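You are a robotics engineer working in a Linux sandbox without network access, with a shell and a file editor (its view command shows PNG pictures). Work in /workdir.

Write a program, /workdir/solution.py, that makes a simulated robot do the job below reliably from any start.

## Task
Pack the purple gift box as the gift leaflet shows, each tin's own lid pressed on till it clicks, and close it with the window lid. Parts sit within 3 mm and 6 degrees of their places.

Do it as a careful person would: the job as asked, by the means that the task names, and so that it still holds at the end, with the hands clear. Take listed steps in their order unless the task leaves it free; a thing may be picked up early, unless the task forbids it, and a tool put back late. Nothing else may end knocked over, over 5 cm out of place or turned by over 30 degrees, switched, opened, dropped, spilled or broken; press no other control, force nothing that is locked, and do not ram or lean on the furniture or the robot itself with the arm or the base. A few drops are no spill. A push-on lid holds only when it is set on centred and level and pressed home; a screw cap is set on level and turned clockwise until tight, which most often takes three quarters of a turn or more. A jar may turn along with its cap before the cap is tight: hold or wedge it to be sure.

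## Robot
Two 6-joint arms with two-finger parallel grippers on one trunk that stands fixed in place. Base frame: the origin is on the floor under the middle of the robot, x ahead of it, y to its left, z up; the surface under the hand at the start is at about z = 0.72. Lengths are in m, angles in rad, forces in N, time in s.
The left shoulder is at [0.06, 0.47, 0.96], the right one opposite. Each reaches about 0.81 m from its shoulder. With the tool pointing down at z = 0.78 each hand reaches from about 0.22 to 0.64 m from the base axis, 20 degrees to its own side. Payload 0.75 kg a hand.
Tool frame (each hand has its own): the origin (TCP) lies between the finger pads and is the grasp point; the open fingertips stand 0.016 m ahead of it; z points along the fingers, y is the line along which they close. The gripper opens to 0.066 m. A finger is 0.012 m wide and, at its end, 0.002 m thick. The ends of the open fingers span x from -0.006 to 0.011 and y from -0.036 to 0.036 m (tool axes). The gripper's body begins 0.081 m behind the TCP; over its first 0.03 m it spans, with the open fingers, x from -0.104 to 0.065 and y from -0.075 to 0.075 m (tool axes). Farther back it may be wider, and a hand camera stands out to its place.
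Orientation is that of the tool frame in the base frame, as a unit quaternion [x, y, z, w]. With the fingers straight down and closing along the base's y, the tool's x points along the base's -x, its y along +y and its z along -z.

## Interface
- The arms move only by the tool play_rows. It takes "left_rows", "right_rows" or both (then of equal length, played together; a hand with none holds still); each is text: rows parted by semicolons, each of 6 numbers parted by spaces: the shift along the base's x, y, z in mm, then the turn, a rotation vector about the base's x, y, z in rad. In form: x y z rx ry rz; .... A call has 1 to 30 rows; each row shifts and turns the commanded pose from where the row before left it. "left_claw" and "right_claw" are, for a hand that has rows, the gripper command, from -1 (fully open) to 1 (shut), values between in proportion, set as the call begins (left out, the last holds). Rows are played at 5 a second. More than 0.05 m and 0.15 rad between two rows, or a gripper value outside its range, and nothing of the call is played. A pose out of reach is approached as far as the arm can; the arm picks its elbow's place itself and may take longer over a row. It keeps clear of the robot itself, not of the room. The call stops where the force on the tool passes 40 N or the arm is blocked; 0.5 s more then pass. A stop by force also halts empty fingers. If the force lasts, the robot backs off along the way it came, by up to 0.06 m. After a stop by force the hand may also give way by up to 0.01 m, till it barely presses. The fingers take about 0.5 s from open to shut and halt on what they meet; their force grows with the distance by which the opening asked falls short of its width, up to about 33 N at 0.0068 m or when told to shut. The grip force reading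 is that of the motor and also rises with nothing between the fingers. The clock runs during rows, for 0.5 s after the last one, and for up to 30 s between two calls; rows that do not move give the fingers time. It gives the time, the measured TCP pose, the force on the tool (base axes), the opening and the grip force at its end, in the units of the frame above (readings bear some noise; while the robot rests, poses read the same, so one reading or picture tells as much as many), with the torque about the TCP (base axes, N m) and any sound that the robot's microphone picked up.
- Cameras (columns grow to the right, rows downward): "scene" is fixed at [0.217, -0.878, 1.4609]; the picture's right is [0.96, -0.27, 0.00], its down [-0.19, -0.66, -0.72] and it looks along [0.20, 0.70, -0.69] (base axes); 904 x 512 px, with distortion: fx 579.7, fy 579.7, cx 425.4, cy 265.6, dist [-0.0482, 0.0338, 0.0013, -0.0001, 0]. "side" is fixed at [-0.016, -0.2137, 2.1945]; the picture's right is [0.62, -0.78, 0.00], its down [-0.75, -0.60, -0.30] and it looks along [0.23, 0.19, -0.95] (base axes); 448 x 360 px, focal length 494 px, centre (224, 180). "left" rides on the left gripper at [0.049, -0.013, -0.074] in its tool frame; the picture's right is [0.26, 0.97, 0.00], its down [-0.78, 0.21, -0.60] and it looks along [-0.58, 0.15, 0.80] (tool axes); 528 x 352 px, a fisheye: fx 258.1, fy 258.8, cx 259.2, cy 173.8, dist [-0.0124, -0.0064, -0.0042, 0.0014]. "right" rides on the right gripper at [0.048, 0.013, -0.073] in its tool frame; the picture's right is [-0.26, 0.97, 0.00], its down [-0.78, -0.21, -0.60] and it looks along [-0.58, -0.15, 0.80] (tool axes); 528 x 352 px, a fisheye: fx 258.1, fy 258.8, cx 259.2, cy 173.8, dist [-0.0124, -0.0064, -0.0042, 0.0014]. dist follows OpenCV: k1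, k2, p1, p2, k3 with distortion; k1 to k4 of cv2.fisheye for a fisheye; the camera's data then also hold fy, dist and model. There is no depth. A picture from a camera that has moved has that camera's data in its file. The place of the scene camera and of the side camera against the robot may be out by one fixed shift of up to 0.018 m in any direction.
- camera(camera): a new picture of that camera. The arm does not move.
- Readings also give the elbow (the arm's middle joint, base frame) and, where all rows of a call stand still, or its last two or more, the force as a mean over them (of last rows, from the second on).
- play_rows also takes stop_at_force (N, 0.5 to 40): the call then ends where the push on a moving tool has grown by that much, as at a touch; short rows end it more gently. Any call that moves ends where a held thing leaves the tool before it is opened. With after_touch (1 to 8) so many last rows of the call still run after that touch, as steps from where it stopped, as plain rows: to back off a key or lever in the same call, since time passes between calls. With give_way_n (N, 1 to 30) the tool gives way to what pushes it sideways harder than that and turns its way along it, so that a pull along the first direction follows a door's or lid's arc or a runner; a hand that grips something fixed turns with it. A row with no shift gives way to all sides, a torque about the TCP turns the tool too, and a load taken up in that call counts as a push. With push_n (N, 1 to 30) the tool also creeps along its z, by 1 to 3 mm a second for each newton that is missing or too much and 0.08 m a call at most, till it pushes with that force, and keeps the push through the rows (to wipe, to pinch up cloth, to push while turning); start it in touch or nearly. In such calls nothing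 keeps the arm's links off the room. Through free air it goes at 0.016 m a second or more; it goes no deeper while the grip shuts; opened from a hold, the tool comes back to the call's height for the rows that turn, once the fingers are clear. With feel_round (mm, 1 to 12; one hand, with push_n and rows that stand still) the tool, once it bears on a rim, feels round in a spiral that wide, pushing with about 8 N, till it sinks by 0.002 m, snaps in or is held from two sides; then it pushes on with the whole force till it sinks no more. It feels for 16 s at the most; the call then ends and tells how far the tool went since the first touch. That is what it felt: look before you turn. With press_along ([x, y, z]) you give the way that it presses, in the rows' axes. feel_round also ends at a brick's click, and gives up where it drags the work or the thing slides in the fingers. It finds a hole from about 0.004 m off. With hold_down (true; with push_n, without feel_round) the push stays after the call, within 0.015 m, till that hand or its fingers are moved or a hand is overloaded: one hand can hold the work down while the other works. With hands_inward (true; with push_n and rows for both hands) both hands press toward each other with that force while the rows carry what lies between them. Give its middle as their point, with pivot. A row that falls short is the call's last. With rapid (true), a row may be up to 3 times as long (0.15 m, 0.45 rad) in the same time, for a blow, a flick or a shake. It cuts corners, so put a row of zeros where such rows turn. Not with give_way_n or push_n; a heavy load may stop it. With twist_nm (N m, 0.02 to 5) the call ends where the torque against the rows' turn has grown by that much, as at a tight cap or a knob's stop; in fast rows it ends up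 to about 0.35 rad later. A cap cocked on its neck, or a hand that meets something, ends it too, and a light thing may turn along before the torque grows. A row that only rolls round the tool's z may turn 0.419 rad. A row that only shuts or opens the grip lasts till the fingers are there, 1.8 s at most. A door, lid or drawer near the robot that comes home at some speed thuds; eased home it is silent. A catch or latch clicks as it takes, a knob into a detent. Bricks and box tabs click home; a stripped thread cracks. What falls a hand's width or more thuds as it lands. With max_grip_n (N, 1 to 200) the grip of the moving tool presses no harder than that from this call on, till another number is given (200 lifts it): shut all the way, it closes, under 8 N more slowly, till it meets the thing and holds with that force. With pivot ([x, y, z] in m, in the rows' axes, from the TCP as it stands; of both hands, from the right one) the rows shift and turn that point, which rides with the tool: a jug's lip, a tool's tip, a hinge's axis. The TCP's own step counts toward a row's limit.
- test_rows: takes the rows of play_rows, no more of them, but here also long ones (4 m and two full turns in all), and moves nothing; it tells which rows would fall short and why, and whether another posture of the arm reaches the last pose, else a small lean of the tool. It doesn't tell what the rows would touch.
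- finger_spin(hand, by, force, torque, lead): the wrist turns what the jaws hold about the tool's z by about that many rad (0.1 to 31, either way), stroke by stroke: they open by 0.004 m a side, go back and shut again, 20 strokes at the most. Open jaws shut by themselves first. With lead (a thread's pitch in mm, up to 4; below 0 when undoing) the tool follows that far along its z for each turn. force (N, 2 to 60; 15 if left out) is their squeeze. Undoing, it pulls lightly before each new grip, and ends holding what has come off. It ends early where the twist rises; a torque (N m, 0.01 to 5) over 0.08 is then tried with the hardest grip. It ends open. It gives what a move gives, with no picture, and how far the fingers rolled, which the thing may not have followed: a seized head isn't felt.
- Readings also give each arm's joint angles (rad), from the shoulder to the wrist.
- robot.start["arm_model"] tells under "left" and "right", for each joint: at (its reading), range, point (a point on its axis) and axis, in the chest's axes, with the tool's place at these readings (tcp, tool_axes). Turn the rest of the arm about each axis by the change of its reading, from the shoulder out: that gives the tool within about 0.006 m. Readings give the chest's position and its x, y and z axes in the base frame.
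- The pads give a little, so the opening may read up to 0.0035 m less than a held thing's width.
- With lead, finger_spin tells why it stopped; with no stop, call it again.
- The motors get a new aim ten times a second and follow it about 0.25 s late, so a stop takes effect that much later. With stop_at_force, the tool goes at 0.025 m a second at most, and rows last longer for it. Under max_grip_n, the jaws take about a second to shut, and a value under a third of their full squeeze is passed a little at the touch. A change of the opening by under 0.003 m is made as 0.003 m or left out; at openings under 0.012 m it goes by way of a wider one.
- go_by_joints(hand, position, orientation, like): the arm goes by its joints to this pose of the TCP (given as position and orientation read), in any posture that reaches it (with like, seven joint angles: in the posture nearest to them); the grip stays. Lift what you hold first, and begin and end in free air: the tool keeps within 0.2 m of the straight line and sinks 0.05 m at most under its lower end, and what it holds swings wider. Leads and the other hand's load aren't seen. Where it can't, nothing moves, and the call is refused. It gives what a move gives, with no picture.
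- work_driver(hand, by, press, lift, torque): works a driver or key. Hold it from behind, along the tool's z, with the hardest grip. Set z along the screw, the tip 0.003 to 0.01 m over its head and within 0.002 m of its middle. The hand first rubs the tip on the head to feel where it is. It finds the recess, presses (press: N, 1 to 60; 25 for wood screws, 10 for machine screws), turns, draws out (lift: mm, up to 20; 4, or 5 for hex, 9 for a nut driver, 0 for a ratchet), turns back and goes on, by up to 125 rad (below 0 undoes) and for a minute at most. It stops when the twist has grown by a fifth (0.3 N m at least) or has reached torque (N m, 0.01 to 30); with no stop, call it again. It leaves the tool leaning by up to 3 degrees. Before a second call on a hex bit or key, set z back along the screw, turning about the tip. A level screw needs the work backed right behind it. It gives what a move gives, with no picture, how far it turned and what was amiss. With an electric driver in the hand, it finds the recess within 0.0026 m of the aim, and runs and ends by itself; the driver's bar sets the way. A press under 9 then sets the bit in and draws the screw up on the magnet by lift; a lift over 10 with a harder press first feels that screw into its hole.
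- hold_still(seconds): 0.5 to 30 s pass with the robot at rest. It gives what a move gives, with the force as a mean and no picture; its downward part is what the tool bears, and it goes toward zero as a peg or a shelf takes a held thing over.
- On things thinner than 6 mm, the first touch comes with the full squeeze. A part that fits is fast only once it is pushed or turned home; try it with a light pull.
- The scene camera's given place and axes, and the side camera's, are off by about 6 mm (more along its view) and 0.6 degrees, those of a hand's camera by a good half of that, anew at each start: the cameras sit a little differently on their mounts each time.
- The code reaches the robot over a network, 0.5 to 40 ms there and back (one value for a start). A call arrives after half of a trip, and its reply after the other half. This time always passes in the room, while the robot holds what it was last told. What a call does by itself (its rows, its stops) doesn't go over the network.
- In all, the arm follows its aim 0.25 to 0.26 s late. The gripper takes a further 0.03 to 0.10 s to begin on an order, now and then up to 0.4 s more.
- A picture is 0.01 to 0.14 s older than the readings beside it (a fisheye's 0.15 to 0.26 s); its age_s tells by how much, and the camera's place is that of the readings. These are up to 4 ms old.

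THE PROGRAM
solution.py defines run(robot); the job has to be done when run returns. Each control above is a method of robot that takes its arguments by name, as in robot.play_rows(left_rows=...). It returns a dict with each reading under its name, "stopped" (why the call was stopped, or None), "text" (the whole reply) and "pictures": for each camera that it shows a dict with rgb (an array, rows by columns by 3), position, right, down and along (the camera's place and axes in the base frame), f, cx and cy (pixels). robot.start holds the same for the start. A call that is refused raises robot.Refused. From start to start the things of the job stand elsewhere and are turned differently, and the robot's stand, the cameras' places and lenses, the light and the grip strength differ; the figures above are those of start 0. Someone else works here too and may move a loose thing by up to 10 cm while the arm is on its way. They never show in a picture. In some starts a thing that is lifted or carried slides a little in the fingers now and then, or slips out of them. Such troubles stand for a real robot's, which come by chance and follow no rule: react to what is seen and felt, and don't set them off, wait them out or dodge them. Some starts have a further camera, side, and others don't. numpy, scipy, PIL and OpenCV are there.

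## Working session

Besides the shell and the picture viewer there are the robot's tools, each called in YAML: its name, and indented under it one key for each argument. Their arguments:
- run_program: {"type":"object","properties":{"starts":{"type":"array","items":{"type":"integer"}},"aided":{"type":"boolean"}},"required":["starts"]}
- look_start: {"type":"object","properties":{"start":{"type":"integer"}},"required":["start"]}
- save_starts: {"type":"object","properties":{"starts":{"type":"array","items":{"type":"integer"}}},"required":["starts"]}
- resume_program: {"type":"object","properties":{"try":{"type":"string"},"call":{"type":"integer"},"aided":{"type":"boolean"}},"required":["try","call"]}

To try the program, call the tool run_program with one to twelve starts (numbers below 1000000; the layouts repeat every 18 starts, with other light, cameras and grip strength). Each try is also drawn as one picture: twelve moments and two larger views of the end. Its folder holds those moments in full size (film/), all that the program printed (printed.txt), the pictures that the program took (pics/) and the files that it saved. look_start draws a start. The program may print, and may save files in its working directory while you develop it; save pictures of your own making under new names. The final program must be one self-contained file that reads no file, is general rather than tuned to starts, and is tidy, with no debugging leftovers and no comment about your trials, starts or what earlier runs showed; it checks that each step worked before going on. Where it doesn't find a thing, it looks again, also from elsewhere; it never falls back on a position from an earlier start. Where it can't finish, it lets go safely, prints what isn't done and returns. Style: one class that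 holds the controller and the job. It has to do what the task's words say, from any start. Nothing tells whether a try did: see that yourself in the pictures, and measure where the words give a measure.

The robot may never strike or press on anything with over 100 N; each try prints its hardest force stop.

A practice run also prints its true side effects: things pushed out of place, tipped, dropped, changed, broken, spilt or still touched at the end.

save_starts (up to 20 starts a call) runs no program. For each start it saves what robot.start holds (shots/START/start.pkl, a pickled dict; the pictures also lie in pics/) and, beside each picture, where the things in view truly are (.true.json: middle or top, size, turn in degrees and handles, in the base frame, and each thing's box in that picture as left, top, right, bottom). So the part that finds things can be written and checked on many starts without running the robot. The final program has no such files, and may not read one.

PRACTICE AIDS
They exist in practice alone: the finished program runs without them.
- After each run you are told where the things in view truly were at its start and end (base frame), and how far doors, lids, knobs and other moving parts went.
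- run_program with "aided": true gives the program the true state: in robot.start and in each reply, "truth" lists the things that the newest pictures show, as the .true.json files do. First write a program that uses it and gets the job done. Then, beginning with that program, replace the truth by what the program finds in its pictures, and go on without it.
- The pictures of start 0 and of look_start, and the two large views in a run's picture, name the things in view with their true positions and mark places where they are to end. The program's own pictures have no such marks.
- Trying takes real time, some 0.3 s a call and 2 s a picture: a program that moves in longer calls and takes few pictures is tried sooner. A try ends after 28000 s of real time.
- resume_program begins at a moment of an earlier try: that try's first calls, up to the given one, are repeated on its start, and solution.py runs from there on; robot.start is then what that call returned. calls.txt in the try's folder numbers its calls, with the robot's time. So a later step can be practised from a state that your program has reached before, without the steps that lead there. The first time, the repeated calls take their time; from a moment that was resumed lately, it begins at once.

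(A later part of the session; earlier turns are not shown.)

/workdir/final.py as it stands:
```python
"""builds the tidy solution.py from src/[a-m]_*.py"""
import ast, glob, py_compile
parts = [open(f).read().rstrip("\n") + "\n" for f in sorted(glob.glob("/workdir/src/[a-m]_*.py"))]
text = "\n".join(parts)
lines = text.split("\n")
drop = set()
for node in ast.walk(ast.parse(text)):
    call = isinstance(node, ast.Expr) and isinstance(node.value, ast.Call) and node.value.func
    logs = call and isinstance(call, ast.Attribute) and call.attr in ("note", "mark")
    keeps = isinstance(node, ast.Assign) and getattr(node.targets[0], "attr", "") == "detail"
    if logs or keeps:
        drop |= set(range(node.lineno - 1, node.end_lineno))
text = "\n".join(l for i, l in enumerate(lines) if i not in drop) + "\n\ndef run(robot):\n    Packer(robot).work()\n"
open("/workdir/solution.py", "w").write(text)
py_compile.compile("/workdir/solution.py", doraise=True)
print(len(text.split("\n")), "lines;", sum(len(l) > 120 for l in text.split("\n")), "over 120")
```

```bash
cd /workdir && cp -r src bak/src_027 && python3 final.py && sed -n 1,600p solution.py
```

```text
2124 lines; 18 over 120
"""Packs the candle gift box as its leaflet shows and closes it with the window lid."""
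from collections import namedtuple
from itertools import product

import cv2
import numpy as np
from scipy.spatial.transform import Rotation

HANDS = ("left", "right")
UP = np.array([0.0, 0.0, 1.0])
TABLE = 0.72
MAT = 0.006
TIP = 0.016
OPEN = 0.066
CRUISE = TABLE + 0.12
STAND = 0.19
ATTEMPTS = 8
BORDER = 100
TOPPLED = 0.7
LEANS, FAR_LEANS = (0.0, 0.15, -0.15, 0.3, -0.3, 0.42), (0.52, 0.6, 0.68, 0.75, 0.82, 0.88)
KNOT_LEANS = (0.0, 0.15, 0.3, 0.42, 0.52, 0.62, 0.7)
TABLE_COLOUR = np.array([0.89, 1.0, 0.86])

# The box, in its own frame: x along the rows, y toward the tins, z = 0 on top of the insert.
INSERT = TABLE + 0.011
FLOOR = -0.006
POCKETS = np.array([[x, 0.0442, 0.0287] for x in (-0.069, 0.0, 0.069)]
                   + [[x, -0.0118, 0.0212] for x in (-0.0765, -0.0255, 0.0255, 0.0765)]
                   + [[x, -0.0557, 0.0156] for x in (-0.0765, -0.0255, 0.0255, 0.0765)])
CARD, WALL, FLANGE = (0.1039, 0.0789, 0.002), (0.1063, 0.0813, 0.0072), (0.1129, 0.0879, -0.0072)

# The window lid, from the middle of its window: half length, half width, depth; half the ribbon's width.
COVER, RIBBON = (0.1107, 0.0858, 0.053), 0.0092

# Round parts: greatest radius, height, how high the fingertips take them, the grip (N), how high they sit in the part
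# under them, how much narrower their top shows on the near side, and their edge circles (height, radius, and 1 if
# seen from outside or -1 if from inside).
Shape = namedtuple("Shape", "radius height tips grip rise inset edges")
CUP = Shape(0.0205, 0.017, 0.0095, 16, 0, 0, [(0.017, 0.0205, 0), (0.017, 0.019, 0), (0.0005, 0.0203, 1)])
REFILL = Shape(0.018, 0.0175, 0.01, 14, 0.0015, 0, [(0.0175, 0.0177, 0), (0.0015, 0.0177, 1)])
MELT = Shape(0.015, 0.019, 0.009, 14, 0, 0, [(0.019, 0.0119, 0), (0.0, 0.0135, 1)])
TUBE = Shape(0.015, 0.042, 0.017, 16, 0, 0, [(0.0415, 0.0149, 0), (0.03, 0.015, 1), (0.001, 0.0149, 1)])
TIN = Shape(0.028, 0.039, 0.019, 25, 0, 0.0005, [(0.039, 0.026, 0), (0.032, 0.0253, -1), (0.028, 0.028, 1)])
LID = Shape(0.0285, 0.012, 0.003, 28, 0.028, 0.0006, [(0.012, 0.0273, 0), (0.001, 0.0283, 1)])

# How a held part may lie off its last known pose: how far aside, down and up (in steps of 0.7 mm),
# and how much better the picture has to fit for a metre aside and for any swing between the fingers.
Stage = namedtuple("Stage", "aside down up slide_cost swing_cost")
GRIPPED, CARRIED, LOWERED = Stage(8, 2, 2, 6, 0.1), Stage(2, 13, 1, 20, 0.1), Stage(2, 1, 7, 20, 0.035)

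# The parts in the leaflet's order: name, shape, pocket, and the ranges of red and of blue over green on its top.
METALS = ("gold", "black", "silver")
LEAFLET = ([("red cup", CUP, pocket, (1.6, 9.0), (0.6, 1.3)) for pocket in (3, 4, 5, 6)]
           + [("refill", REFILL, pocket, (0.9, 1.15), (0.78, 1.05)) for pocket in (3, 4, 5, 6)]
           + [("pink melt", MELT, 7, (0.95, 1.5), (0.97, 1.16)), ("green melt", MELT, 8, (0.3, 0.85), (0.2, 0.76)),
              ("orange melt", MELT, 9, (0.95, 2.2), (0.0, 0.74)), ("blue tube", TUBE, 10, (0.2, 0.9), (1.15, 3.0))]
           + [(metal + " tin", TIN, pocket, (0.9, 1.15), (0.76, 1.05)) for pocket, metal in enumerate(METALS)]
           + [(metal + " lid", LID, pocket, (0.9, 1.35), (0.2, 1.08)) for pocket, metal in enumerate(METALS)])

# The map of the table: its middle, half its sides and its step.
MAP = (0.52, 0.0, 0.38, 0.66, 0.002)

# For each joint: half the width of its friction band, and how far it keeps from its ends (rad).
FRICTION = np.array([0.003, 0.019, 0.0065, 0.002, 0.004, 0.004])
JOINT_MARGINS = np.array([0.08, 0.015, 0.08, 0.08, 0.08, 0.08])

# A finger's outline as its camera sees it, from the middle of its pad (tool axes).
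FINGER = np.array([[0.0075, -0.0003, 0.0165], [0.0075, 0.0025, 0.0165], [0.015, 0.026, -0.031], [0.03, 0.036, -0.04],
                   [0.035, 0.06, -0.075], [0.0, 0.0, -0.075], [-0.014, -0.0003, -0.045], [-0.006, -0.0003, 0.0165]])


def turn(vector):
    return cv2.Rodrigues(np.asarray(vector, float))[0]


def turn_of(matrix):
    return Rotation.from_matrix(matrix).as_rotvec()


def frame(matrix, origin):
    result = np.eye(4)
    result[:3, :3], result[:3, 3] = matrix, origin
    return result


def flat(x, y, z, yaw=0.0):
    return frame(turn([0, 0, yaw]), [x, y, z])


def inverse(pose):
    return frame(pose[:3, :3].T, -pose[:3, :3].T @ pose[:3, 3])


def apply(pose, points):
    return np.asarray(points) @ pose[:3, :3].T + pose[:3, 3]


def nudged(pose, step):
    """The pose shifted and turned about its own origin, along the base's axes."""
    return frame(turn(step[3:]) @ pose[:3, :3], pose[:3, 3] + step[:3])


def lifted(pose, height):
    return frame(pose[:3, :3], pose[:3, 3] + height * UP)


def tilt_of(pose):
    return np.arccos(np.clip(pose[2, 2], -1, 1))


def tipped(axis):
    """The shortest turn from straight up to an axis."""
    azimuth, tilt = np.arctan2(axis[1], axis[0]), np.arctan2(np.hypot(*axis[:2]), axis[2])
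    return turn([-tilt * np.sin(azimuth), tilt * np.cos(azimuth), 0])


def middle_of(shape, pose):
    return apply(pose, shape.height / 2 * UP)


def about_middle(shape, axes, middle):
    """The pose of a part with these axes and this middle."""
    return frame(axes, middle - shape.height / 2 * axes[:, 2])


def half_height(shape, pose):
    """How far a part, however it lies, reaches above and below its middle."""
    return shape.height / 2 * abs(pose[2, 2]) + shape.radius * np.hypot(*pose[:2, 2])


def difference(a, b):
    return np.r_[a[:3, 3] - b[:3, 3], turn_of(a[:3, :3] @ b[:3, :3].T)]


def yaw_of(pose):
    return np.arctan2(pose[1, 0], pose[0, 0])


def jaw_yaw(tool):
    return np.arctan2(-tool[0, 1], tool[1, 1])


def wrap(angle, period=2 * np.pi):
    return (angle + period / 2) % period - period / 2


def skew(v):
    return np.array([[0, -v[2], v[1]], [v[2], 0, -v[0]], [-v[1], v[0], 0]])


def attitude(yaw, lean):
    """Tool axes with level jaws, the fingers leaning from straight down toward the given yaw."""
    cy, sy, cl, sl = np.cos(yaw), np.sin(yaw), np.cos(lean), np.sin(lean)
    return np.array([[-cy * cl, -sy, cy * sl], [-sy * cl, cy, sy * sl], [-sl, 0, -cl]])


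def firmness(spread, axes=np.eye(3), lever=np.zeros(3)):
    """Weight of a belief in a pose whose spreads hold along the given axes, at a point off its origin."""
    change = np.block([[axes.T, -axes.T @ skew(lever)], [np.zeros((3, 3)), axes.T]])
    return change.T @ np.diag(np.asarray(spread, float) ** -2) @ change


def ring(count):
    angles = np.arange(count) * 2 * np.pi / count
    return np.c_[np.cos(angles), np.sin(angles), np.zeros(count)]


def directions(spacing, widest):
    """Evenly spread directions, out to an angle from straight up."""
    return np.concatenate([ring(max(1, round(2 * np.pi * np.sin(tilt) / spacing))) * np.sin(tilt) + np.cos(tilt) * UP
                           for tilt in np.linspace(0, widest, round(widest / spacing) + 1)])


def most_unlike(rows, count):
    """The indices of so many rows that lie far apart."""
    gaps, chosen = np.full(len(rows), np.inf), []
    for _ in range(min(count, len(rows))):
        chosen.append(gaps.argmax())
        gaps = np.minimum(gaps, np.linalg.norm(rows - rows[chosen[-1]], axis=1))
    return chosen


def polygon(corners, count=6):
    """Points along the sides of a closed figure."""
    return np.concatenate([np.linspace(a, b, count, endpoint=False) for a, b in zip(corners, np.roll(corners, -1, 0))])


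def rectangle(half_x, half_y, z=0.0, count=24):
    """Points along a rectangle's sides, short of its corners, and the outward direction at each."""
    outward = np.repeat(ring(4).round(), count, axis=0)
    along = np.cross(UP, outward) * np.tile(np.linspace(-0.95, 0.95, count), 4)[:, None]
    return (outward + along) * [half_x, half_y, 0] + z * UP, outward


def pixels(view, points):
    """Where points of the base frame show in a picture."""
    p = apply(inverse(view["pose"]), points)
    x, y, z = p[..., 0], p[..., 1], p[..., 2]
    k = view.get("dist", np.zeros(5))
    if view.get("model") == "fisheye":
        r = np.hypot(x, y) + 1e-12
        t = np.arctan2(r, z)
        t2 = np.minimum(t * t, 2.0)
        s = t * (1 + t2 * (k[0] + t2 * (k[1] + t2 * (k[2] + t2 * k[3])))) / r
        a, b = x * s, y * s
    else:
        x, y = x / np.maximum(z, 1e-3), y / np.maximum(z, 1e-3)
        r2 = np.minimum(x * x + y * y, 1.5)
        s = 1 + r2 * (k[0] + r2 * (k[1] + r2 * k[4]))
        a = x * s + 2 * k[2] * x * y + k[3] * (r2 + 2 * x * x)
        b = y * s + k[2] * (r2 + 2 * y * y) + 2 * k[3] * x * y
    return np.stack([view["f"] * a + view["cx"], view.get("fy", view["f"]) * b + view["cy"]], -1)


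def sample(image, uv):
    """The image's values at the given places, zero outside it."""
    uv = np.clip(uv, -50, 2000).astype(np.float32)
    grid = uv.reshape(len(uv), -1, 2)
    values = cv2.remap(image, grid[..., 0], grid[..., 1], cv2.INTER_LINEAR)
    return values.reshape(uv.shape[:-1] + image.shape[2:])


def bordered(image):
    return np.pad(image, ((BORDER, BORDER), (BORDER, BORDER), (0, 0)))


def blank(mask, outline, margin=3):
    corners = [np.round(np.clip(outline, -2000, 2000)).astype(np.int32)]
    cv2.fillPoly(mask, corners, 0)
    cv2.polylines(mask, corners, True, 0, 2 * margin)


def plane(pose, half_x, half_y, step):
    """A grid of points on the xy plane of a frame; rows run along y, columns along x."""
    nx, ny = int(round(half_x / step)), int(round(half_y / step))
    x, y = np.meshgrid(np.arange(-nx, nx + 1) * step, np.arange(-ny, ny + 1) * step)
    return apply(pose, np.stack([x, y, 0 * x], -1))


def disc(radius):
    return cv2.getStructuringElement(cv2.MORPH_ELLIPSE, (2 * int(radius / MAP[4]) + 1,) * 2)


def signed_distance(mask):
    """Distance of each map cell from the mask's border, positive inside."""
    inside, outside = (cv2.distanceTransform(np.uint8(side), cv2.DIST_L2, 5) for side in (mask > 0, mask == 0))
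    return np.clip(inside - outside, -500, 500) * MAP[4]


def beyond(pose, halves, points):
    """How far points lie outside a level rectangle."""
    excess = np.abs(apply(inverse(pose), points)[..., :2]) - halves[:2]
    return np.linalg.norm(np.maximum(excess, 0), axis=-1) + np.minimum(excess.max(-1), 0)


def edge_directions(image, softness):
    """For each pixel, how strong its edge is (up to 1) and which way it runs (as a doubled angle)."""
    dx, dy = cv2.Sobel(image, -1, 1, 0) / 4, cv2.Sobel(image, -1, 0, 1) / 4
    field = np.dstack([(dx * dx - dy * dy).sum(2), (2 * dx * dy).sum(2)])
    size = np.sqrt(np.linalg.norm(field, axis=2, keepdims=True)) + 1e-3
    return field / size / (size + softness)


def materials(image):
    """Masks of the table's green, the mats' cork, the box's purple and the ribbon's yellow."""
    r, g, b = cv2.split(image + 1)
    r, b = r / g, b / g
    green = (r > 0.78) & (r < 0.97) & (b > 0.76) & (b < 0.96) & (g > 25) & (g < 245)
    cork = (r > 1.22) & (r < 1.7) & (b > 0.6) & (b < 0.87) & (g > 18)
    purple = (r > 1.1) & (b > 1.05) & (b > 0.7 * r)
    yellow = (r > 0.95) & (r < 1.35) & (b < 0.7)
    return np.dstack([green, cork, purple, yellow]).astype(np.float32)


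class Packer:
    def __init__(self, robot):
        self.robot = robot
        self.reading = robot.start
        self.links, self.command, self.aim, self.bias, self.heading = {}, {}, {}, {}, {}
        self.errors = {hand: np.zeros(12) for hand in HANDS}
        self.sightings = []
        self.places = []
        self.covariance = None
        self.balance = {}
        self.box = self.cover = self.cover_rest = self.ground = self.station = self.working = self.load = None
        self.clicks = self.scans = 0
        self.mishaps = (RuntimeError, ValueError, cv2.error, robot.Refused)
        self.scenery = np.zeros((0, 4))
        self.parts = [dict(name=name, shape=shape, pocket=pocket, colour=np.array([red, blue]),
                           pose=None, seat=None, last=None, astray=False, pressed=False, tried=[])
                      for name, shape, pocket, red, blue in LEAFLET]
        for hand in HANDS:
            self.read_links(hand)
            self.adopt_command(hand)

    # ---------------------------------------------------------------- kinematics

    def read_links(self, hand):
        model = self.robot.start["arm_model"][hand]
        used = [0, 1, 3, 4, 5, 6]
        chest = np.array(self.robot.start["chest position"]).round(3)
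        points = np.array(model["point"])[used] + chest
        tcp = np.array(model["tcp"]) + chest
        axes, at = np.array(model["axis"])[used], np.array(model["at"])[used]
        upper, fore, last = points[2] - points[1], points[4] - points[2], tcp - points[4]
        side = np.cross(UP, points[4] - points[1])
        signs = np.sign((axes * [UP, side, side, fore, side, last]).sum(1))
        lengths = np.linalg.norm([upper, fore, last], axis=1)
        out = np.cross(side, UP) / np.linalg.norm(side)
        self.links[hand] = dict(
            shoulder=points[1], lengths=lengths, signs=signs,
            crook=np.arctan2(upper @ out, upper[2]) - at[1] * signs[1],
            limits=np.sort(np.array(model["range"])[used] * signs[:, None], axis=1))

    def forward(self, hand, q, at=None):
        """The tool's pose at the joint angles q, and the Jacobian of the TCP or of another point."""
        link = self.links[hand]
        waist = turn([0, 0, q[0]])
        fore = waist @ turn([0, q[1] + q[2], 0])
        rolled = fore @ turn([0, 0, q[3]])
        tool = rolled @ turn([0, q[4], 0]) @ turn([0, 0, q[5]])
        upper = q[1] + link["crook"]
        elbow = link["shoulder"] + link["lengths"][0] * (waist @ [np.sin(upper), 0, np.cos(upper)])
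        wrist = elbow + link["lengths"][1] * fore[:, 2]
        tcp = wrist + link["lengths"][2] * tool[:, 2]
        axes = np.array([UP, waist[:, 1], waist[:, 1], fore[:, 2], rolled[:, 1], tool[:, 2]])
        origins = np.array([link["shoulder"], link["shoulder"], elbow, wrist, wrist, wrist])
        return frame(tool, tcp), np.r_[np.cross(axes, (tcp if at is None else at) - origins).T, axes.T]

    def solve(self, hand, pose):
        """Joint angles for a tool pose (elbow up), and how far the wrist is from the shoulder."""
        link = self.links[hand]
        a, b, c = link["lengths"]
        wrist = pose[:3, 3] - c * pose[:3, 2] - link["shoulder"]
        span = np.linalg.norm(wrist)
        bend = np.arccos(np.clip((span ** 2 - a * a - b * b) / (2 * a * b), -1, 1))
        waist = np.arctan2(wrist[1], wrist[0])
        upper = np.arctan2(np.hypot(*wrist[:2]), wrist[2]) - np.arctan2(b * np.sin(bend), a + b * np.cos(bend))
        m = (turn([0, 0, waist]) @ turn([0, upper + bend, 0])).T @ pose[:3, :3]
        q = [waist, upper - link["crook"], bend + link["crook"], np.arctan2(m[1, 2], m[0, 2]),
             np.arccos(np.clip(m[2, 2], -1, 1)), np.arctan2(m[2, 1], -m[2, 0])]
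        return np.array(q), span

    def joints_for(self, hand, pose):
        """The joint readings at which the tool truly has this pose."""
        return self.solve(hand, pose)[0] - self.errors[hand][:6]

    def slack(self, hand, pose):
        """Positive where the pose is well within reach: the least margin, in metres of stretch."""
        q, span = self.solve(hand, pose)
        q = q - self.errors[hand][:6]
        limits = self.links[hand]["limits"]
        spare = np.min(np.minimum(q - limits[:, 0], limits[:, 1] - q) - JOINT_MARGINS)
        spare = min(spare, (1.3 - abs(q[3])) / 4, q[4] - np.interp(q[1], (1.0, 1.15), (0.3, 0.14)))
        return min(self.links[hand]["lengths"][:2].sum() - 0.008 - span, span - 0.2, spare * 0.2)

    def read_tool(self, hand):
        axes = Rotation.from_quat(self.reading[hand + "_orientation"]).as_matrix()
        return frame(axes, self.reading[hand + "_position"])

    def joints(self, hand):
        """The joint angles that agree best with all that the arm reads."""
        q = np.array(self.reading[hand + "_joint angles"])[[0, 1, 3, 4, 5, 6]] * self.links[hand]["signs"]
        pose, jacobian = self.forward(hand, q)
        weights = np.array([0.00015] * 3 + [0.0012] * 3) ** -2
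        information = jacobian.T @ (jacobian * weights[:, None]) + np.eye(6) / 0.0006 ** 2
        return q + np.linalg.solve(information, jacobian.T @ (weights * difference(self.read_tool(hand), pose)))

    def tool(self, hand):
        """The true pose of the tool."""
        return self.forward(hand, self.joints(hand) + self.errors[hand][:6])[0]

    # ---------------------------------------------------------------- motion

    def band(self, hand, q):
        """Middle and half width of the lead that the command needs over the joints to move them."""
        load = -self.forward(hand, q)[1][2, 1] / 0.55
        half = FRICTION.copy()
        half[1] *= 0.25 + 0.75 * load
        return np.array([0, -0.024 * load, -0.006, 0, 0, 0]), half

    def adopt_command(self, hand):
        """Takes the arm's present pose as its commanded one, as after a stop."""
        self.command[hand] = self.read_tool(hand)
        self.aim[hand] = self.joints(hand)
        self.bias[hand] = np.zeros(6)
        self.heading[hand] = np.zeros(6)

    def rebase(self, hand, pose=None):
        """Goes to a pose by the joints, after which the commanded pose is known exactly."""
        pose = self.read_tool(hand) if pose is None else pose
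        quaternion = Rotation.from_matrix(pose[:3, :3]).as_quat()
        self.reading = self.robot.go_by_joints(hand=hand, position=pose[:3, 3].tolist(), orientation=quaternion.tolist())
        self.adopt_command(hand)
        self.command[hand], self.aim[hand] = pose, self.solve(hand, pose)[0]

    def play(self, hand, aims, **options):
        """Plays one row for each set of commanded joint angles."""
        for first in range(0, len(aims), 30):
            rows = []
            for aim in aims[first:first + 30]:
                pose = self.forward(hand, aim)[0]
                step = difference(pose, self.command[hand]) * [1000, 1000, 1000, 1, 1, 1]
                rows.append(" ".join("%.5f" % value for value in step))
                self.command[hand], self.aim[hand] = pose, aim
            self.reading = self.robot.play_rows(**{hand + "_rows": ";".join(rows)}, **options)
            self.clicks += "snap" in str(self.reading.get("heard"))
            if self.reading["stopped"] or "out of reach" in self.reading["text"]:
                self.adopt_command(hand)
                raise RuntimeError("the %s arm stopped: %s" % (hand, self.reading["stopped"] or "out of reach"))

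    def spaced(self, hand, aims, stride):
        """The way through these joint aims, cut into rows of at most the given length."""
        rows, last = [], self.aim[hand]
        for aim in aims:
            jacobian = self.forward(hand, (last + aim) / 2)[1]
            step = jacobian @ (aim - last)
            count = max(np.linalg.norm(step[:3]) / stride, np.linalg.norm(step[3:]) / 0.125,
                        np.abs(aim - last).max() / 0.14, 1)
            count = int(np.ceil(count))
            rows += [last + (aim - last) * (i + 1) / count for i in range(count)]
            last = aim
        return rows

    def follow(self, hand, path, stride=0.035, rest=0, learn=True, **options):
        """Moves through a list of joint readings, leading each joint by its friction."""
        last = self.joints(hand)
        heading, aims = self.heading[hand].copy(), []
        for q in path:
            moving = np.abs(q - last) > 0.0004
            heading[moving] = np.sign(q - last)[moving]
            middle, half = self.band(hand, q)
            aim = np.clip(q + middle + heading * half + self.bias[hand], *self.links[hand]["limits"].T)
            aim[2] = max(aim[2], self.links[hand]["crook"] + 0.17)
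            aims.append(aim)
            last = q
        rows = self.spaced(hand, aims, stride)
        self.play(hand, rows + rows[-1:] * rest, **options)
        q = self.joints(hand)
        middle, half = self.band(hand, q)
        self.heading[hand] = heading
        if learn:
            self.bias[hand] = self.aim[hand] - q - middle - heading * half

    def line(self, hand, goal, start=None):
        """Joint readings along the straight way to a pose."""
        start = self.tool(hand) if start is None else start
        step = difference(goal, start)
        count = int(np.ceil(max(np.linalg.norm(step[:3]) / 0.03, np.linalg.norm(step[3:]) / 0.12, 1)))
        return [self.joints_for(hand, nudged(start, step * (i + 1) / count)) for i in range(count)]

    def move(self, hand, goal, stride=0.015, learn=True):
        self.follow(hand, self.line(hand, goal), stride, 1, learn)

    def travel(self, hand, goal):
        """Rises over what is in the way, swings across with the load kept level, and comes down."""
        here = self.tool(hand)
        height = self.skyline(hand, here, goal) + self.hang(here) + 0.02
        first, second = self.raised(hand, here, height), self.raised(hand, goal, height)
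        a, b = self.joints_for(hand, first), self.joints_for(hand, second)
        count = int(np.ceil(max(np.abs(b - a).max() / 0.12, np.linalg.norm(first[:3, 3] - second[:3, 3]) / 0.03, 1)))
        path = self.line(hand, first) if first[2, 3] > here[2, 3] + 0.002 else []
        leans = [turn([0, 0, -jaw_yaw(pose)]) @ pose[:3, :3] for pose in (first, second)]
        for share in np.arange(1, count + 1) / count:
            pose = self.forward(hand, a + (b - a) * share + self.errors[hand][:6])[0]
            if self.load:
                pose[:3, :3] = turn([0, 0, jaw_yaw(pose)]) @ turn(share * turn_of(leans[1] @ leans[0].T)) @ leans[0]
            pose[2, 3] = max(pose[2, 3], min(first[2, 3], second[2, 3]))
            path.append(self.joints_for(hand, self.drawn_in(hand, pose)))
        if second[2, 3] > goal[2, 3] + 0.002:
            path += self.line(hand, goal, second)
        self.follow(hand, path, rest=1)

    def hang(self, tool):
        """How far the fingers and what they hold reach below the TCP."""
        if not self.load:
            return TIP
        pose, part = tool @ self.load["held"], self.load["part"]
        if part is None:
            return tool[2, 3] - pose[2, 3] + COVER[2]
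        return tool[2, 3] - middle_of(part["shape"], pose)[2] + half_height(part["shape"], pose) + 0.005

    def skyline(self, hand, start, goal):
        """The height of the tallest thing near the way between two poses."""
        if self.ground is None:
            return CRUISE - TIP
        a, b = self.solve(hand, start)[0], self.solve(hand, goal)[0]
        way = np.array([self.forward(hand, q)[0][:2, 3] for q in np.linspace(a, b, 12)])
        things = self.obstacles([self.load and self.load["part"]], scenery=False)
        gaps = np.linalg.norm(things[:, None, :2] - way, axis=2).min(1) - things[:, 2]
        return things[gaps < (0.16 if self.holds_cover() else 0.07), 3].max(initial=TABLE + 0.015)

    def holds_cover(self):
        return bool(self.load) and self.load["part"] is None

    def home(self, hand):
        return frame(attitude(0, 0), self.links[hand]["shoulder"] + [0.27, 0, 0.02])

    def use(self, hand):
        """Parks the other arm so that this one has the table to itself."""
        if self.working not in (None, hand):
            self.rise(self.working, CRUISE + 0.04)
            self.travel(self.working, self.home(self.working))
        self.working = hand

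    def rise(self, hand, height):
        if self.tool(hand)[2, 3] < height - 0.005:
            self.move(hand, self.raised(hand, self.tool(hand), height), 0.025)

    def distance(self, hand, points):
        """How far places are from the arm's shoulder, seen from above."""
        return np.linalg.norm(np.asarray(points)[..., :2] - self.links[hand]["shoulder"][:2], axis=-1)

    def nearest_hand(self, point):
        """The hand to look at a place with: the working one, unless it is too far off."""
        return min(HANDS, key=lambda hand: max(0.56, self.distance(hand, point)) - 0.01 * (hand == self.working))

    def bearing(self, hand, point):
        x, y = point[:2] - self.links[hand]["shoulder"][:2]
        return np.arctan2(y, x)

    def raised(self, hand, pose, height):
        """The pose lifted to a height, and drawn in as far as the arm's reach calls for."""
        if pose[2, 3] >= height:
            return pose
        return self.drawn_in(hand, frame(pose[:3, :3], [*pose[:2, 3], height]))

    def drawn_in(self, hand, pose):
        link = self.links[hand]
        wrist = pose[:3, 3] - link["lengths"][2] * pose[:3, 2] - link["shoulder"]
        limit = np.sqrt((link["lengths"][:2].sum() - 0.0075) ** 2 - wrist[2] ** 2)
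        excess = max(0, 1 - limit / np.hypot(*wrist[:2]))
        return frame(pose[:3, :3], pose[:3, 3] - excess * wrist * [1, 1, 0])

    def sink(self, hand, depth, goal=None, seek=False):
        """Lowers the tool step by step till it bears on something; short of a goal, it first seeks a way past.
        With seek, it does so once near the goal even if nothing is felt."""
        start, free = self.tool(hand), self.reading[hand + "_force"][2]
        lead = self.aim[hand] - self.joints_for(hand, start)

        def bears(height):
            lag = self.tool(hand)[2, 3] - height
            return lag > 0.0045 or (lag > 0.0015 and self.reading[hand + "_force"][2] > free + 2.5)

        for height in start[2, 3] - np.arange(0.0025, depth + 0.002, 0.0025):
            self.play(hand, [self.joints_for(hand, lifted(start, height - start[2, 3])) + lead] * 2)
            touches, short = bears(height), -1.0 if goal is None else self.tool(hand)[2, 3] - goal[2, 3]
            if (touches and short > 0) or (seek and short < 0.003):
                lead += self.wriggle(hand, goal)
                touches, seek = bears(height), False
            if touches:
                return

    def wriggle(self, hand, goal):
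        """Rubs the load round the goal with the wrist, so that it slips off a rim; gives the change of aim."""
        wrist = np.zeros((6, 2))
        wrist[3:5] = np.linalg.inv(self.forward(hand, self.aim[hand])[1][:2, 3:5])
        centre = (goal - self.tool(hand))[:2, 3]
        radii = np.r_[np.linspace(0.002, 0.004, 10), 0.004, 0.004, 0.003, 0.002, 0, 0]
        self.play(hand, list(self.aim[hand] + (centre + np.tile(ring(8), (2, 1))[:, :2] * radii[:, None]) @ wrist.T))
        return wrist @ centre

    def grip(self, hand, width, force=200, rows=3):
        """Opens or shuts the fingers; gives the opening that they come to."""
        claw = {hand + "_claw": float(np.clip(1 - 2 * width / OPEN, -1, 1))}
        self.play(hand, [self.aim[hand]] * rows, max_grip_n=force, **claw)
        return self.reading[hand + "_opening"]

    # ---------------------------------------------------------------- cameras and calibration

    def look(self, camera):
        """A new picture, with the camera's true pose as far as it is known."""
        view = dict(self.robot.camera(camera=camera)["pictures"][camera], camera=camera)
        axes = np.column_stack([view["right"], view["down"], view["along"]])
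        view["pose"] = frame(Rotation.from_matrix(axes).as_matrix(), view["position"])
        if camera in HANDS:
            view["joints"] = self.joints(camera)
            view["opening"] = self.reading[camera + "_opening"]
            view["mount"] = inverse(self.forward(camera, view["joints"])[0]) @ view["pose"]
            view["tool"], view["pose"] = self.camera_pose(view)
        self.prepare(view)
        return view

    def camera_pose(self, view):
        errors = self.errors[view["camera"]]
        tool = self.forward(view["camera"], view["joints"] + errors[:6])[0]
        return tool, tool @ view["mount"] @ frame(turn(errors[9:]), errors[6:9])

    def prepare(self, view):
        """Takes the camera's colour cast out, by the table's green, and marks what the fingers leave free."""
        rgb = cv2.GaussianBlur(view["rgb"].astype(np.float32), (0, 0), 0.6)
        if view["camera"] not in self.balance:
            seen = sample(rgb, pixels(view, plane(flat(0.5, 0, TABLE), 0.15, 0.55, 0.005))).reshape(-1, 3)
            seen = seen[seen.min(1) > 35]
            order = np.argsort(seen[:, 1] / seen[:, 0])
            green = np.median(seen[order[len(order) * 72 // 100:len(order) * 95 // 100]], axis=0)
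            self.balance[view["camera"]] = (TABLE_COLOUR * green[1] / green).astype(np.float32)
        view["smooth"] = rgb = rgb * self.balance[view["camera"]]
        view["layers"] = np.dstack([rgb[..., 1], rgb[..., 1] - rgb[..., 2]])
        r, g, b = cv2.split(cv2.GaussianBlur(rgb, (0, 0), 0.7) + 4)
```

```bash
cd /workdir && sed -n 600,1030p solution.py
```

```text
        r, g, b = cv2.split(cv2.GaussianBlur(rgb, (0, 0), 0.7) + 4)
        cream = (g > 100) & (r > 0.93 * g) & (r < 1.22 * g) & (b > 0.66 * g)
        purple = (r > 1.2 * g) & (b > 1.15 * g) & (b > 0.7 * r)
        view["masks"] = np.float32(np.dstack([cream, purple, materials(rgb)[..., :2].sum(2)]))
        view["edges"] = np.dstack([edge_directions(cv2.GaussianBlur(rgb, (0, 0), 0.6), 14), np.ones_like(g)])
        view["free"] = np.ones(g.shape, np.uint8)
        if view["camera"] in HANDS:
            rows, columns = np.indices(g.shape)
            view["free"][(np.hypot(rows - view["cy"], columns - view["cx"]) > 255) | (rows > 320)] = 0
            for side in (1, -1):
                corners = (FINGER + [0, view["opening"] / 2, 0]) * [1, side, 1]
                blank(view["free"], pixels(view, apply(view["tool"], polygon(corners))))

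    @staticmethod
    def hidden(view, points, bodies):
        """Which points the round parts (shape, pose) hide from the camera."""
        rays = view["pose"][:3, 3] - points
        covered = np.zeros(len(points), bool)
        for shape, pose in bodies:
            middle = apply(pose, shape.height / 2 * UP)
            low, high = (np.maximum(middle[2] + side * shape.height / 2 - points[:, 2], 0) / rays[:, 2] for side in (-1, 1))
            nearest = ((middle - points) * rays)[:, :2].sum(1) / ((rays[:, :2] ** 2).sum(1) + 1e-9)
            gaps = (points + np.clip(nearest, low, high)[:, None] * rays - middle)[:, :2]
            covered |= np.linalg.norm(gaps, axis=1) < shape.radius + 0.0015
        return covered

    def search_box(self, view, centre, span, yaws):
        """Matches the pattern of the insert, its empty pockets, the wall and the ground; gives the best score and pose."""
        spots = plane(np.eye(4), 0.153, 0.153, 0.003)
        grid = plane(flat(*centre[:2], INSERT), span + 0.153, span + 0.153, 0.003)
        seen = sample(view["masks"] * view["free"][..., None], pixels(view, grid))
        empty = [not any(part["pocket"] == i for part in self.packed()) for i in range(len(POCKETS))]
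        best = (-1.0, None)
        for yaw in yaws:
            local = spots @ turn([0, 0, yaw])
            pockets = np.linalg.norm(local[..., None, :2] - POCKETS[:, :2], axis=-1) < POCKETS[:, 2]
            out = beyond(np.eye(4), CARD, local)
            regions = ((out < 0) & ~pockets.any(-1), np.abs(out - 0.0045) < 0.0045, np.abs(out - 0.0165) < 0.0045)
            card, wall, around = (region / region.sum() for region in regions)
            holes = pockets[..., empty].any(-1) / 3000
            pattern = np.dstack([card / 2 - holes - wall / 2, holes + wall - card - around, around / 2 - card])
            scores = cv2.matchTemplate(seen, np.float32(pattern), cv2.TM_CCORR)
            row, column = np.unravel_index(scores.argmax(), scores.shape)
            if scores[row, column] > best[0]:
                best = (scores[row, column], flat(*grid[row + len(spots) // 2, column + len(spots) // 2], yaw))
        return best

    @staticmethod
    def edge_profiles(view, image, points, tangents, outward, reach):
        """Slopes of an image across the given model edges, every half pixel out to the reach."""
        uv = pixels(view, points)
        along = pixels(view, points + 1e-4 * tangents) - uv
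        normals = np.c_[along[:, 1], -along[:, 0]] / np.linalg.norm(along, axis=1)[:, None]
        normals *= np.sign((normals * (pixels(view, points + 1e-4 * outward) - uv)).sum(1))[:, None]
        offsets = np.arange(-reach - 1, reach + 1.01, 0.5)
        values = sample(image, uv[:, None] + offsets[:, None] * normals[:, None])
        inside = sample(view["free"], uv[:, None] + offsets[::2, None] * normals[:, None]).all(1)
        return uv, normals, offsets[2:-2], values[:, 4:] - values[:, :-4], inside

    @staticmethod
    def peaks(offsets, slopes):
        k = slopes[:, 1:-1].argmax(1) + 1
        rows = np.arange(len(k))
        a, b, c = slopes[rows, k - 1], slopes[rows, k], slopes[rows, k + 1]
        return offsets[k] + 0.25 * np.clip((a - c) / np.minimum(a - 2 * b + c, -1e-6), -1, 1), b

    @staticmethod
    def align(view, pose, points, targets, normals, scale, prior, belief):
        """Moves a pose till its points show on the edges found; gives it, the misses and their weight."""
        for _ in range(4):
            world = apply(pose, points)
            uv = pixels(view, world)
            misses = ((uv - targets) * normals).sum(1)
            pull = np.stack([((pixels(view, world + 1e-5 * e) - uv) * normals).sum(1) for e in np.eye(3)], 1) / 1e-5
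            jacobian = np.c_[pull, np.cross(world - pose[:3, 3], pull)]
            weights = 1 / (1 + (misses / scale) ** 2) ** 2
            information = jacobian.T @ (jacobian * weights[:, None])
            step = np.linalg.solve(information + belief,
                                   belief @ difference(prior, pose) - jacobian.T @ (weights * misses))
            pose = nudged(pose, step)
        return pose, misses, information

    def fit_edges(self, view, model, guess, belief, reaches, bodies=()):
        """Draws a pose onto its model's edges; gives it, its information and how many edge points fit, of how many."""
        pose = guess
        for reach in reaches:
            points, rising, layers = model(apply(inverse(pose), view["pose"][:3, 3]))
            world, rising = apply(pose, points), rising @ pose[:3, :3].T
            uv, normals, offsets, slopes, seen = self.edge_profiles(
                view, view["layers"], world, np.cross(pose[:3, 2], rising), rising, reach)
            shifts, strength = self.peaks(offsets, slopes[np.arange(len(layers)), :, layers])
            seen &= ~self.hidden(view, world + 0.002 * rising, bodies)
            good = seen & (strength > np.array([18, 9])[layers])
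            if good.sum() < 20:
                return guess, np.zeros((6, 6)), 0, seen.sum()
            targets = uv + shifts[:, None] * normals
            pose, misses, information = self.align(
                view, pose, points[good], targets[good], normals[good], reach / 2, guess, belief)
        return pose, information, (np.abs(misses) < 0.8).sum(), seen.sum()

    @staticmethod
    def box_edges(eye):
        """The box's edges as seen from the eye: points, the way the layer rises across them, and which layer."""
        around = np.tile(ring(32), (len(POCKETS), 1))
        rims = np.repeat(POCKETS, 32, axis=0)
        rims = rims * [1, 1, 0] + around * rims[:, 2:]
        card, outward = rectangle(*CARD)
        wall, flange = rectangle(*WALL)[0], rectangle(*FLANGE)[0]
        slope = ((wall - eye) * outward).sum(1) / eye[2]
        outline = np.where(slope[:, None] > 0.46, wall, flange)
        inside = slope > 0.05
        rims_seen = (np.abs(rims + (eye - rims) * WALL[2] / eye[2])[:, :2] < np.array(CARD[:2]) - 0.002).all(1)
        points = np.r_[rims[rims_seen], card[inside], outline[inside]]
        layers = np.arange(len(points)) >= len(points) - inside.sum()
        return points, np.r_[around[rims_seen], -outward[inside], outward[inside]], layers.astype(int)

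    @staticmethod
    def cover_edges(eye):
        """The same for the window lid: its outline and the ribbon."""
        outline, outward = rectangle(*COVER[:2], count=30)
        beyond = ((eye - outline) * outward).sum(1)
        outline[beyond > 0, 2] = -COVER[2]
        along = np.r_[np.linspace(-0.107, -0.05, 12), np.linspace(0.05, 0.107, 12)]
        behind_bow = np.abs(along + (eye[0] - along) * 0.022 / eye[2]) < 0.046
        along = along[~behind_bow]
        ribbon = np.array([[x, side * RIBBON, 0] for side in (1, -1) for x in along]).reshape(-1, 3)
        points = np.r_[outline, ribbon]
        return points, np.r_[outward, -ribbon * [0, 1 / RIBBON, 0]], np.ones(len(points), int)

    def add_sighting(self, view, pose, information):
        """Refines the arms' joint offsets, the cameras' mounts and the box's place with one more sighting."""
        arm = np.r_[np.c_[np.eye(3), -skew(pose[:3, 3] - view["tool"][:3, 3])], np.c_[np.zeros((3, 3)), np.eye(3)]]
        noise = np.linalg.inv(information + np.eye(6)) * 0.6 ** 2
        noise += arm @ np.diag(np.r_[[0.0003] * 3, [0.0015] * 3] ** 2) @ arm.T
        sighting = dict(camera=view["camera"], joints=view["joints"], mount=view["mount"], place=len(self.places) - 1,
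                        seen=inverse(view["pose"]) @ pose, whiten=np.linalg.inv(np.linalg.cholesky(noise)))
        same_place = bool(self.places) and np.linalg.norm(pose[:2, 3] - self.places[-1][:2]) < 0.05
        if same_place:
            miss, jacobian = self.sighting_miss(sighting)
            surprise = miss @ np.linalg.solve(np.eye(6) + jacobian @ self.covariance @ jacobian.T, miss)
            same_place = surprise < 80
        if not same_place:
            sighting["place"] += 1
            self.places.append(np.array([*pose[:2, 3], yaw_of(pose)]))
        self.sightings.append(sighting)
        self.adjust()

    def sighting_miss(self, sighting):
        """How a sighting disagrees with the present estimates, and how that changes with them."""
        hand = sighting["camera"]
        camera = self.camera_pose(sighting)[1]
        pose = camera @ sighting["seen"]
        x, y, yaw = self.places[sighting["place"]]
        jacobian = np.zeros((6, 24 + 3 * len(self.places)))
        first = 12 * HANDS.index(hand)
        jacobian[:, first:first + 6] = self.forward(hand, sighting["joints"] + self.errors[hand][:6], pose[:3, 3])[1]
        jacobian[:3, first + 6:first + 9] = jacobian[3:, first + 9:first + 12] = camera[:3, :3]
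        jacobian[:3, first + 9:first + 12] = -skew(pose[:3, 3] - camera[:3, 3]) @ camera[:3, :3]
        jacobian[[0, 1, 5], 24 + 3 * sighting["place"] + np.arange(3)] = -1
        return sighting["whiten"] @ difference(pose, flat(x, y, INSERT, yaw)), sighting["whiten"] @ jacobian

    def adjust(self):
        spread = np.array([0.02, 0.007, 0.007, 0.05, 0.01, 0.04, 0.003, 0.003, 0.006, 0.006, 0.006, 0.006])
        stiffness = np.r_[np.tile(spread ** -2, 2), np.ones(3 * len(self.places))]
        for _ in range(3):
            information = np.diag(stiffness)
            gradient = stiffness * np.r_[self.errors["left"], self.errors["right"], np.zeros(len(stiffness) - 24)]
            for sighting in self.sightings:
                miss, jacobian = self.sighting_miss(sighting)
                weight = 1 / max(1.0, np.linalg.norm(miss) / 4)
                information += weight * jacobian.T @ jacobian
                gradient += weight * jacobian.T @ miss
            self.covariance = np.linalg.inv(information)
            step = -self.covariance @ gradient
            for index, hand in enumerate(HANDS):
                self.errors[hand] = self.errors[hand] + step[12 * index:12 * index + 12]
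            self.places = list(np.array(self.places) + step[24:].reshape(-1, 3))
        x, y, yaw = self.places[-1]
        self.move_box(flat(x, y, INSERT, yaw))

    def move_box(self, pose):
        self.box = flat(*pose[:2, 3], INSERT, yaw_of(pose))
        for part in self.packed():
            part["pose"] = self.box @ part["seat"]

    def packed(self):
        return [part for part in self.parts if part["seat"] is not None]

    def missing(self):
        return [part for part in self.parts if part["pose"] is None]

    def bodies(self, but=()):
        return [(part["shape"], part["pose"]) for part in self.parts
                if part["pose"] is not None and not any(part is other for other in but)]

    def in_hand(self, view):
        part = self.load and self.load["part"]
        return [(part["shape"], view["tool"] @ self.load["held"])] if part else []

    def viewpoint(self, hand, target, distance, swing=0.0, leans=(-0.25, -0.1, 0.05, 0.2, 0.35)):
        """A pose from which the hand's camera sees the target clear of the fingers, at the first lean in reach."""
        for lean in leans:
            axes = attitude(self.bearing(hand, target) + swing, lean)
            tcp = target - distance * axes @ [-0.25, 0, 0.97] - axes @ [0.049, 0, -0.074]
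            tcp[2] = max(tcp[2], CRUISE)
            if self.slack(hand, frame(axes, tcp)) > 0.01:
                break
        return self.drawn_in(hand, frame(axes, tcp))

    def sight_box(self, hand):
        """Looks for the box from where the hand is, near its last place and then further off; True if it is seen."""
        view = self.look(hand)
        for span, spread in ((0.045, 0.2), (0.15, 1.2)):
            score, guess = self.search_box(view, self.box[:3, 3], span, yaw_of(self.box) + np.arange(-spread, spread, 0.05))
            carried = [(part["shape"], guess @ part["seat"]) for part in self.packed()] + self.in_hand(view)
            pose, information, fitting, seen = self.fit_edges(
                view, self.box_edges, guess, firmness([0.02] * 3 + [0.05] * 3), (9, 7, 5, 3, 2, 2), carried)
            if fitting > max(110, 0.55 * seen):
                if self.ground is None:
                    self.add_sighting(view, pose, information)
                else:
                    self.move_box(pose)
                return True
        return False

    def find_box(self, hand):
        """Looks for the box all over the table: from the fixed camera, then from the hand."""
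        for spot in (None, (0.45, 0.0), (0.35, 0.0), (0.58, 0.0), (0.45, 0.2), (0.45, -0.2)):
            if spot is not None:
                self.travel(hand, self.viewpoint(hand, np.array([*spot, TABLE]), 0.33))
            view = self.look("scene" if spot is None else hand)
            yaws = np.arange(-1.2, 1.2, 0.08) + yaw_of(self.box) if self.packed() else np.arange(0, 2 * np.pi, 0.08)
            score, pose = self.search_box(view, [0.48, 0.0], 0.3, yaws)
            if score > 0.4:
                self.move_box(pose)
                self.travel(hand, self.viewpoint(hand, self.box[:3, 3], 0.27, leans=(0.1, 0.25)))
                if self.sight_box(hand):
                    return
        raise RuntimeError("the gift box is not to be seen")

    def revisit_box(self, hand):
        """Measures the box's place anew from above."""
        self.use(hand)
        self.travel(hand, self.viewpoint(hand, self.box[:3, 3], 0.25, leans=(-0.1, 0.1, 0.25)))
        if not self.sight_box(hand):
            self.find_box(hand)

    def refit_box(self, view):
        """Measures the box in a close picture; gives its pose as this camera has it, or None if it has moved."""
        belief = firmness([0.005, 0.005, 0.001, 0.004, 0.004, 0.02])
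        pose, _, fitting, seen = self.fit_edges(view, self.box_edges, self.box, belief, (7, 5, 3, 2, 2),
                                                self.bodies() + self.in_hand(view))
        if fitting < max(20, (0.28 if self.holds_cover() else 0.42) * seen):
            return None
        self.move_box(pose)
        return pose

    def outlooks(self, view, centre, points, distances, steepness):
        """Poses well within reach from which the camera that took this picture has the points in plain sight."""
        hand, poses = view["camera"], []
        inward = turn([0, 0, self.bearing(hand, centre)]) @ [-1, 0, 0]
        for distance, shift, swing, lean in product(distances, (0, 0.06, 0.12), np.linspace(-2.6, 2.6, 13),
                                                    (-0.5, -0.25, 0.0, 0.25, 0.5)):
            pose = self.viewpoint(hand, centre + shift * inward, distance, swing, [lean])
            camera = pose @ inverse(view["tool"]) @ view["pose"]
            ray = camera[:3, 3] - centre
            shown = sample(view["free"], pixels(dict(view, pose=camera), points)).mean()
            if self.slack(hand, pose) > 0.012 and shown > 0.8 and ray[2] > steepness * np.linalg.norm(ray):
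                poses.append(pose)
        return poses

    def calibrate(self, hand):
        """Looks at the box from postures that differ most, to learn where the hand and its camera truly are."""
        points = apply(self.box, np.r_[rectangle(*CARD, count=5)[0], POCKETS * [1, 1, 0]])
        poses = self.outlooks(self.look(hand), self.box[:3, 3], points, (0.2, 0.25, 0.3), 0.68)
        postures = np.array([self.joints_for(hand, pose) * [2, 2, 1.5, 1.5, 1.5, 0.6] for pose in poses])
        for index in sorted(most_unlike(postures, 9), key=lambda index: postures[index, 5]):
            self.travel(hand, poses[index])
            self.sight_box(hand)

    # ---------------------------------------------------------------- finding what is on the table

    def glance(self, hand):
        """A picture with only what the maps need, so that many can be kept."""
        view = self.look(hand)
        return dict(view, smooth=np.float16(view["smooth"]), rgb=None, layers=None, masks=None, edges=None)

    def scan(self, hand):
        """Overlapping pictures of the hand's half of the table."""
        self.use(hand)
        side, views = np.sign(self.links[hand]["shoulder"][1]), []
        stops = [(0.62, 0.1), (0.52, -0.1), (0.42, -0.25), (0.3, -0.3)]
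        shift, self.scans = (0, 0.06, -0.05)[self.scans // 2 % 3], self.scans + 1
        for y in np.array([0.1, 0.28, 0.46]) + shift:
            for x, lean in stops:
                self.travel(hand, self.drawn_in(hand, frame(attitude(0, lean), [x, side * y, TABLE + 0.3])))
                views.append(self.glance(hand))
            stops.reverse()
        return views

    def look_about(self, spot, radius):
        """Pictures of a place's surroundings from four sides."""
        hand = self.nearest_hand(spot)
        self.use(hand)
        self.grip(hand, OPEN, rows=3)
        view, hull, obstacles = self.look(hand), self.hull(OPEN), self.obstacles()
        for steepness in (0.86, 0.78, 0.68, 0.5):
            poses = self.outlooks(view, spot, spot + radius * ring(12), [0.11 + 2 * radius], steepness)
            poses = [pose for pose in poses if self.hindrance(hand, pose, hull, obstacles) < 0.3]
            if len(poses) > 12:
                break
        eyes = np.array([(pose @ view["mount"])[:2, 3] for pose in poses])
        views = []
        for index in sorted(most_unlike(eyes, 4), key=lambda index: self.joints_for(hand, poses[index])[5]):
            self.travel(hand, poses[index])
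            views.append(self.glance(hand))
        if not views:
            raise RuntimeError("no hand can look at that place")
        return views

    @staticmethod
    def fuse(views, grid, measure, margin=0.0):
        """The mean of what a measure finds in the pictures when they are drawn onto a grid."""
        total = None
        for view in views:
            rays = np.float32(view["pose"][:3, 3] - grid)
            steep = np.clip(5 * rays[..., 2] / np.linalg.norm(rays, axis=-1) - 3, 0, 1)
            left, top, width, height = cv2.boundingRect(np.uint8(steep > 0))
            window = np.s_[top:top + max(height, 2), left:left + max(width, 2)]
            uv = pixels(view, grid[window])
            weight = steep[window] * cv2.erode(sample(view["free"], uv), disc(margin))
            values = np.dstack([measure(sample(np.float32(view["smooth"]), uv)), np.ones_like(weight)])
            if total is None:
                total = np.zeros(grid.shape[:2] + values.shape[2:], np.float32)
            total[window] += values * weight[..., None]
        return total[..., :-1] / np.maximum(total[..., -1:], 0.5)

    def map_ground(self, views):
        """Maps how far each place is inside the mats, inside the table's edge and inside other furnishings."""
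        grid = plane(flat(*MAP[:2], TABLE + MAT / 2), *MAP[2:])
        green, cork = cv2.split(np.uint8(self.fuse(views, grid, materials)[..., :2] > 0.35))
        table, mats = np.zeros_like(green), np.zeros_like(green)
        green = cv2.morphologyEx(green, cv2.MORPH_OPEN, disc(0.012))
        cv2.fillConvexPoly(table, cv2.convexHull(cv2.findNonZero(green)), 1)
        cork = cv2.morphologyEx(cork * cv2.erode(table, disc(0.004)), cv2.MORPH_OPEN, disc(0.004))
        for outline in cv2.findContours(cv2.morphologyEx(cork, cv2.MORPH_CLOSE, disc(0.012)),
                                        cv2.RETR_EXTERNAL, cv2.CHAIN_APPROX_SIMPLE)[0]:
            if cv2.contourArea(outline) * MAP[4] ** 2 > 0.035:
                cv2.fillConvexPoly(mats, np.int32(np.round(cv2.boxPoints(cv2.minAreaRect(outline)))), 1)
        apart = (beyond(self.box, FLANGE, grid) > 0.015) & (beyond(self.cover, COVER, grid) > 0.025)
        other = cv2.morphologyEx(np.uint8((table > 0) & (green + mats == 0) & apart), cv2.MORPH_OPEN, disc(0.045))
        other = cv2.morphologyEx(cv2.dilate(other, disc(0.004)), cv2.MORPH_CLOSE, disc(0.03))
        self.ground = np.dstack([signed_distance(mask) for mask in (mats, table, other)]).astype(np.float32)
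        depth = np.cumsum(other, axis=1) * MAP[4]
        self.scenery = np.c_[grid[::15, ::15, :2].reshape(-1, 2), np.full(depth[::15, ::15].size, 0.025),
                             TABLE + 0.02 + 2 * depth[::15, ::15].ravel()][other[::15, ::15].ravel() > 0]

    def ground_at(self, points):
        """The map's three distances at the given places."""
        cells = (np.asarray(points)[..., :2] - MAP[:2] + MAP[2:4]) / MAP[4]
        return sample(self.ground, cells[None])[0] if cells.ndim < 3 else sample(self.ground, cells)

    def footing(self, shape, points):
        """How high a part's foot is if it stands at these places: on the table, on a mat, across its edge or in the box."""
        off_mat = -self.ground_at(points)[..., 0]
        height = np.where(off_mat < shape.radius, MAT * shape.radius / (shape.radius + np.maximum(off_mat, 0)), 0)
        return np.where(beyond(self.box, WALL, points) < 0, INSERT + FLOOR / 2 + shape.rise, TABLE + height)

    def likeness(self, views, shape):
        """All over the map: the tops' places, how much each is like this shape's, and its colour."""
        grid = plane(flat(*MAP[:2], 0), *MAP[2:])
        grid[..., 2] = cv2.GaussianBlur(self.footing(shape, grid), (0, 0), 2) + shape.height
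        spots = plane(np.eye(4), 0.032, 0.032, MAP[4])
        radii, angles = np.linalg.norm(spots, axis=2), 2 * np.arctan2(spots[..., 1], spots[..., 0])
        rim, top = np.exp(-((radii - shape.edges[0][1]) / 0.0014) ** 2), 1.0 * (radii < 0.75 * shape.edges[0][1])
        rim, top = rim / rim.sum(), top / top.sum()

        def measure(image):
            field = edge_directions(image, 25)
            round_edge = sum(cv2.filter2D(field[..., i], -1, rim * wave(angles)) for i, wave in enumerate((np.cos, np.sin)))
            inside = cv2.filter2D(np.dstack([materials(image)[..., :2].sum(2), image]), -1, top)
            return np.dstack([round_edge - 0.4 * inside[..., 0], inside[..., 1:]])

        fused = self.fuse(views, grid, measure, shape.radius)
        ground = self.ground_at(grid)
        scores = fused[..., 0] * (ground[..., 1] > 0) * (ground[..., 2] < 0)
        return grid, scores, fused[..., [1, 3]] / (fused[..., [2]] + 1)

    def locate(self, views):
        """Gives the parts whose place isn't known the likeliest places that no other part has."""
        maps, offers = {}, []
        for part in self.missing():
            shape = part["shape"]
            if shape.height not in maps:
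                maps[shape.height] = self.likeness(views, shape)
            grid, scores, colours = maps[shape.height]
            scores = scores - 4 * np.abs(colours - np.clip(colours, *part["colour"].T)).sum(2)
            peaks = (scores > 0.3) & (scores == cv2.dilate(scores, disc(0.008)))
            offers += [(score, part, top) for score, top in zip(scores[peaks], grid[peaks])]
        for score, part, top in sorted(offers, key=lambda offer: -offer[0]):
            shape = part["shape"]
            gaps = [np.linalg.norm((apply(pose, other.height * UP) - top)[:2]) - other.radius
                    for other, pose in self.bodies()]
            if part["pose"] is None and min(gaps, default=1) > 0.6 * shape.radius:
                foot, tilt, _ = min(self.stances(shape, top), key=lambda way: way[2])
                part["pose"] = frame(turn(tilt), [*(top - shape.height * turn(tilt)[:, 2])[:2], foot])

    def sort_metals(self, views):
        """Tells gold, black and silver apart: by the tins' necks and by the lids' tops."""
        for shape, radius, height, facing in ((TIN, 0.027, 0.032, 0.3), (LID, 0.017, 0.012, -1.0)):
            group, found = [part for part in self.parts if part["shape"] is shape], []
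            for part in group:
                points, colours = apply(part["pose"], ring(24) * radius + height * UP), []
                for view in views:
                    rays = view["pose"][:3, 3] - points
                    rays /= np.linalg.norm(rays, axis=1)[:, None]
                    uv = pixels(view, points)
                    seen = (sample(view["free"], uv) > 0) & ((rays * ring(24)).sum(1) > facing) & (rays[:, 2] > 0.6)
                    colours += list(sample(np.float32(view["smooth"]), uv)[seen])
                found.append((np.median(colours, axis=0) + 8, part["pose"]))
            found.sort(key=lambda entry: entry[0][2] / entry[0][1])
            found[1:] = sorted(found[1:], key=lambda entry: entry[0][1])
            for part, (_, pose) in zip(group, found):
                part["pose"] = pose

    def search_cover(self, views):
        """Finds the window lid by its ribbon and its outline."""
        step = 0.004
        grid = plane(flat(*MAP[:2], TABLE + MAT + COVER[2]), MAP[2] + 0.05, MAP[3] + 0.05, step)
        seen = np.ascontiguousarray(self.fuse(views, grid, materials)[..., 2:])
        spots = plane(np.eye(4), 0.144, 0.144, step)
```

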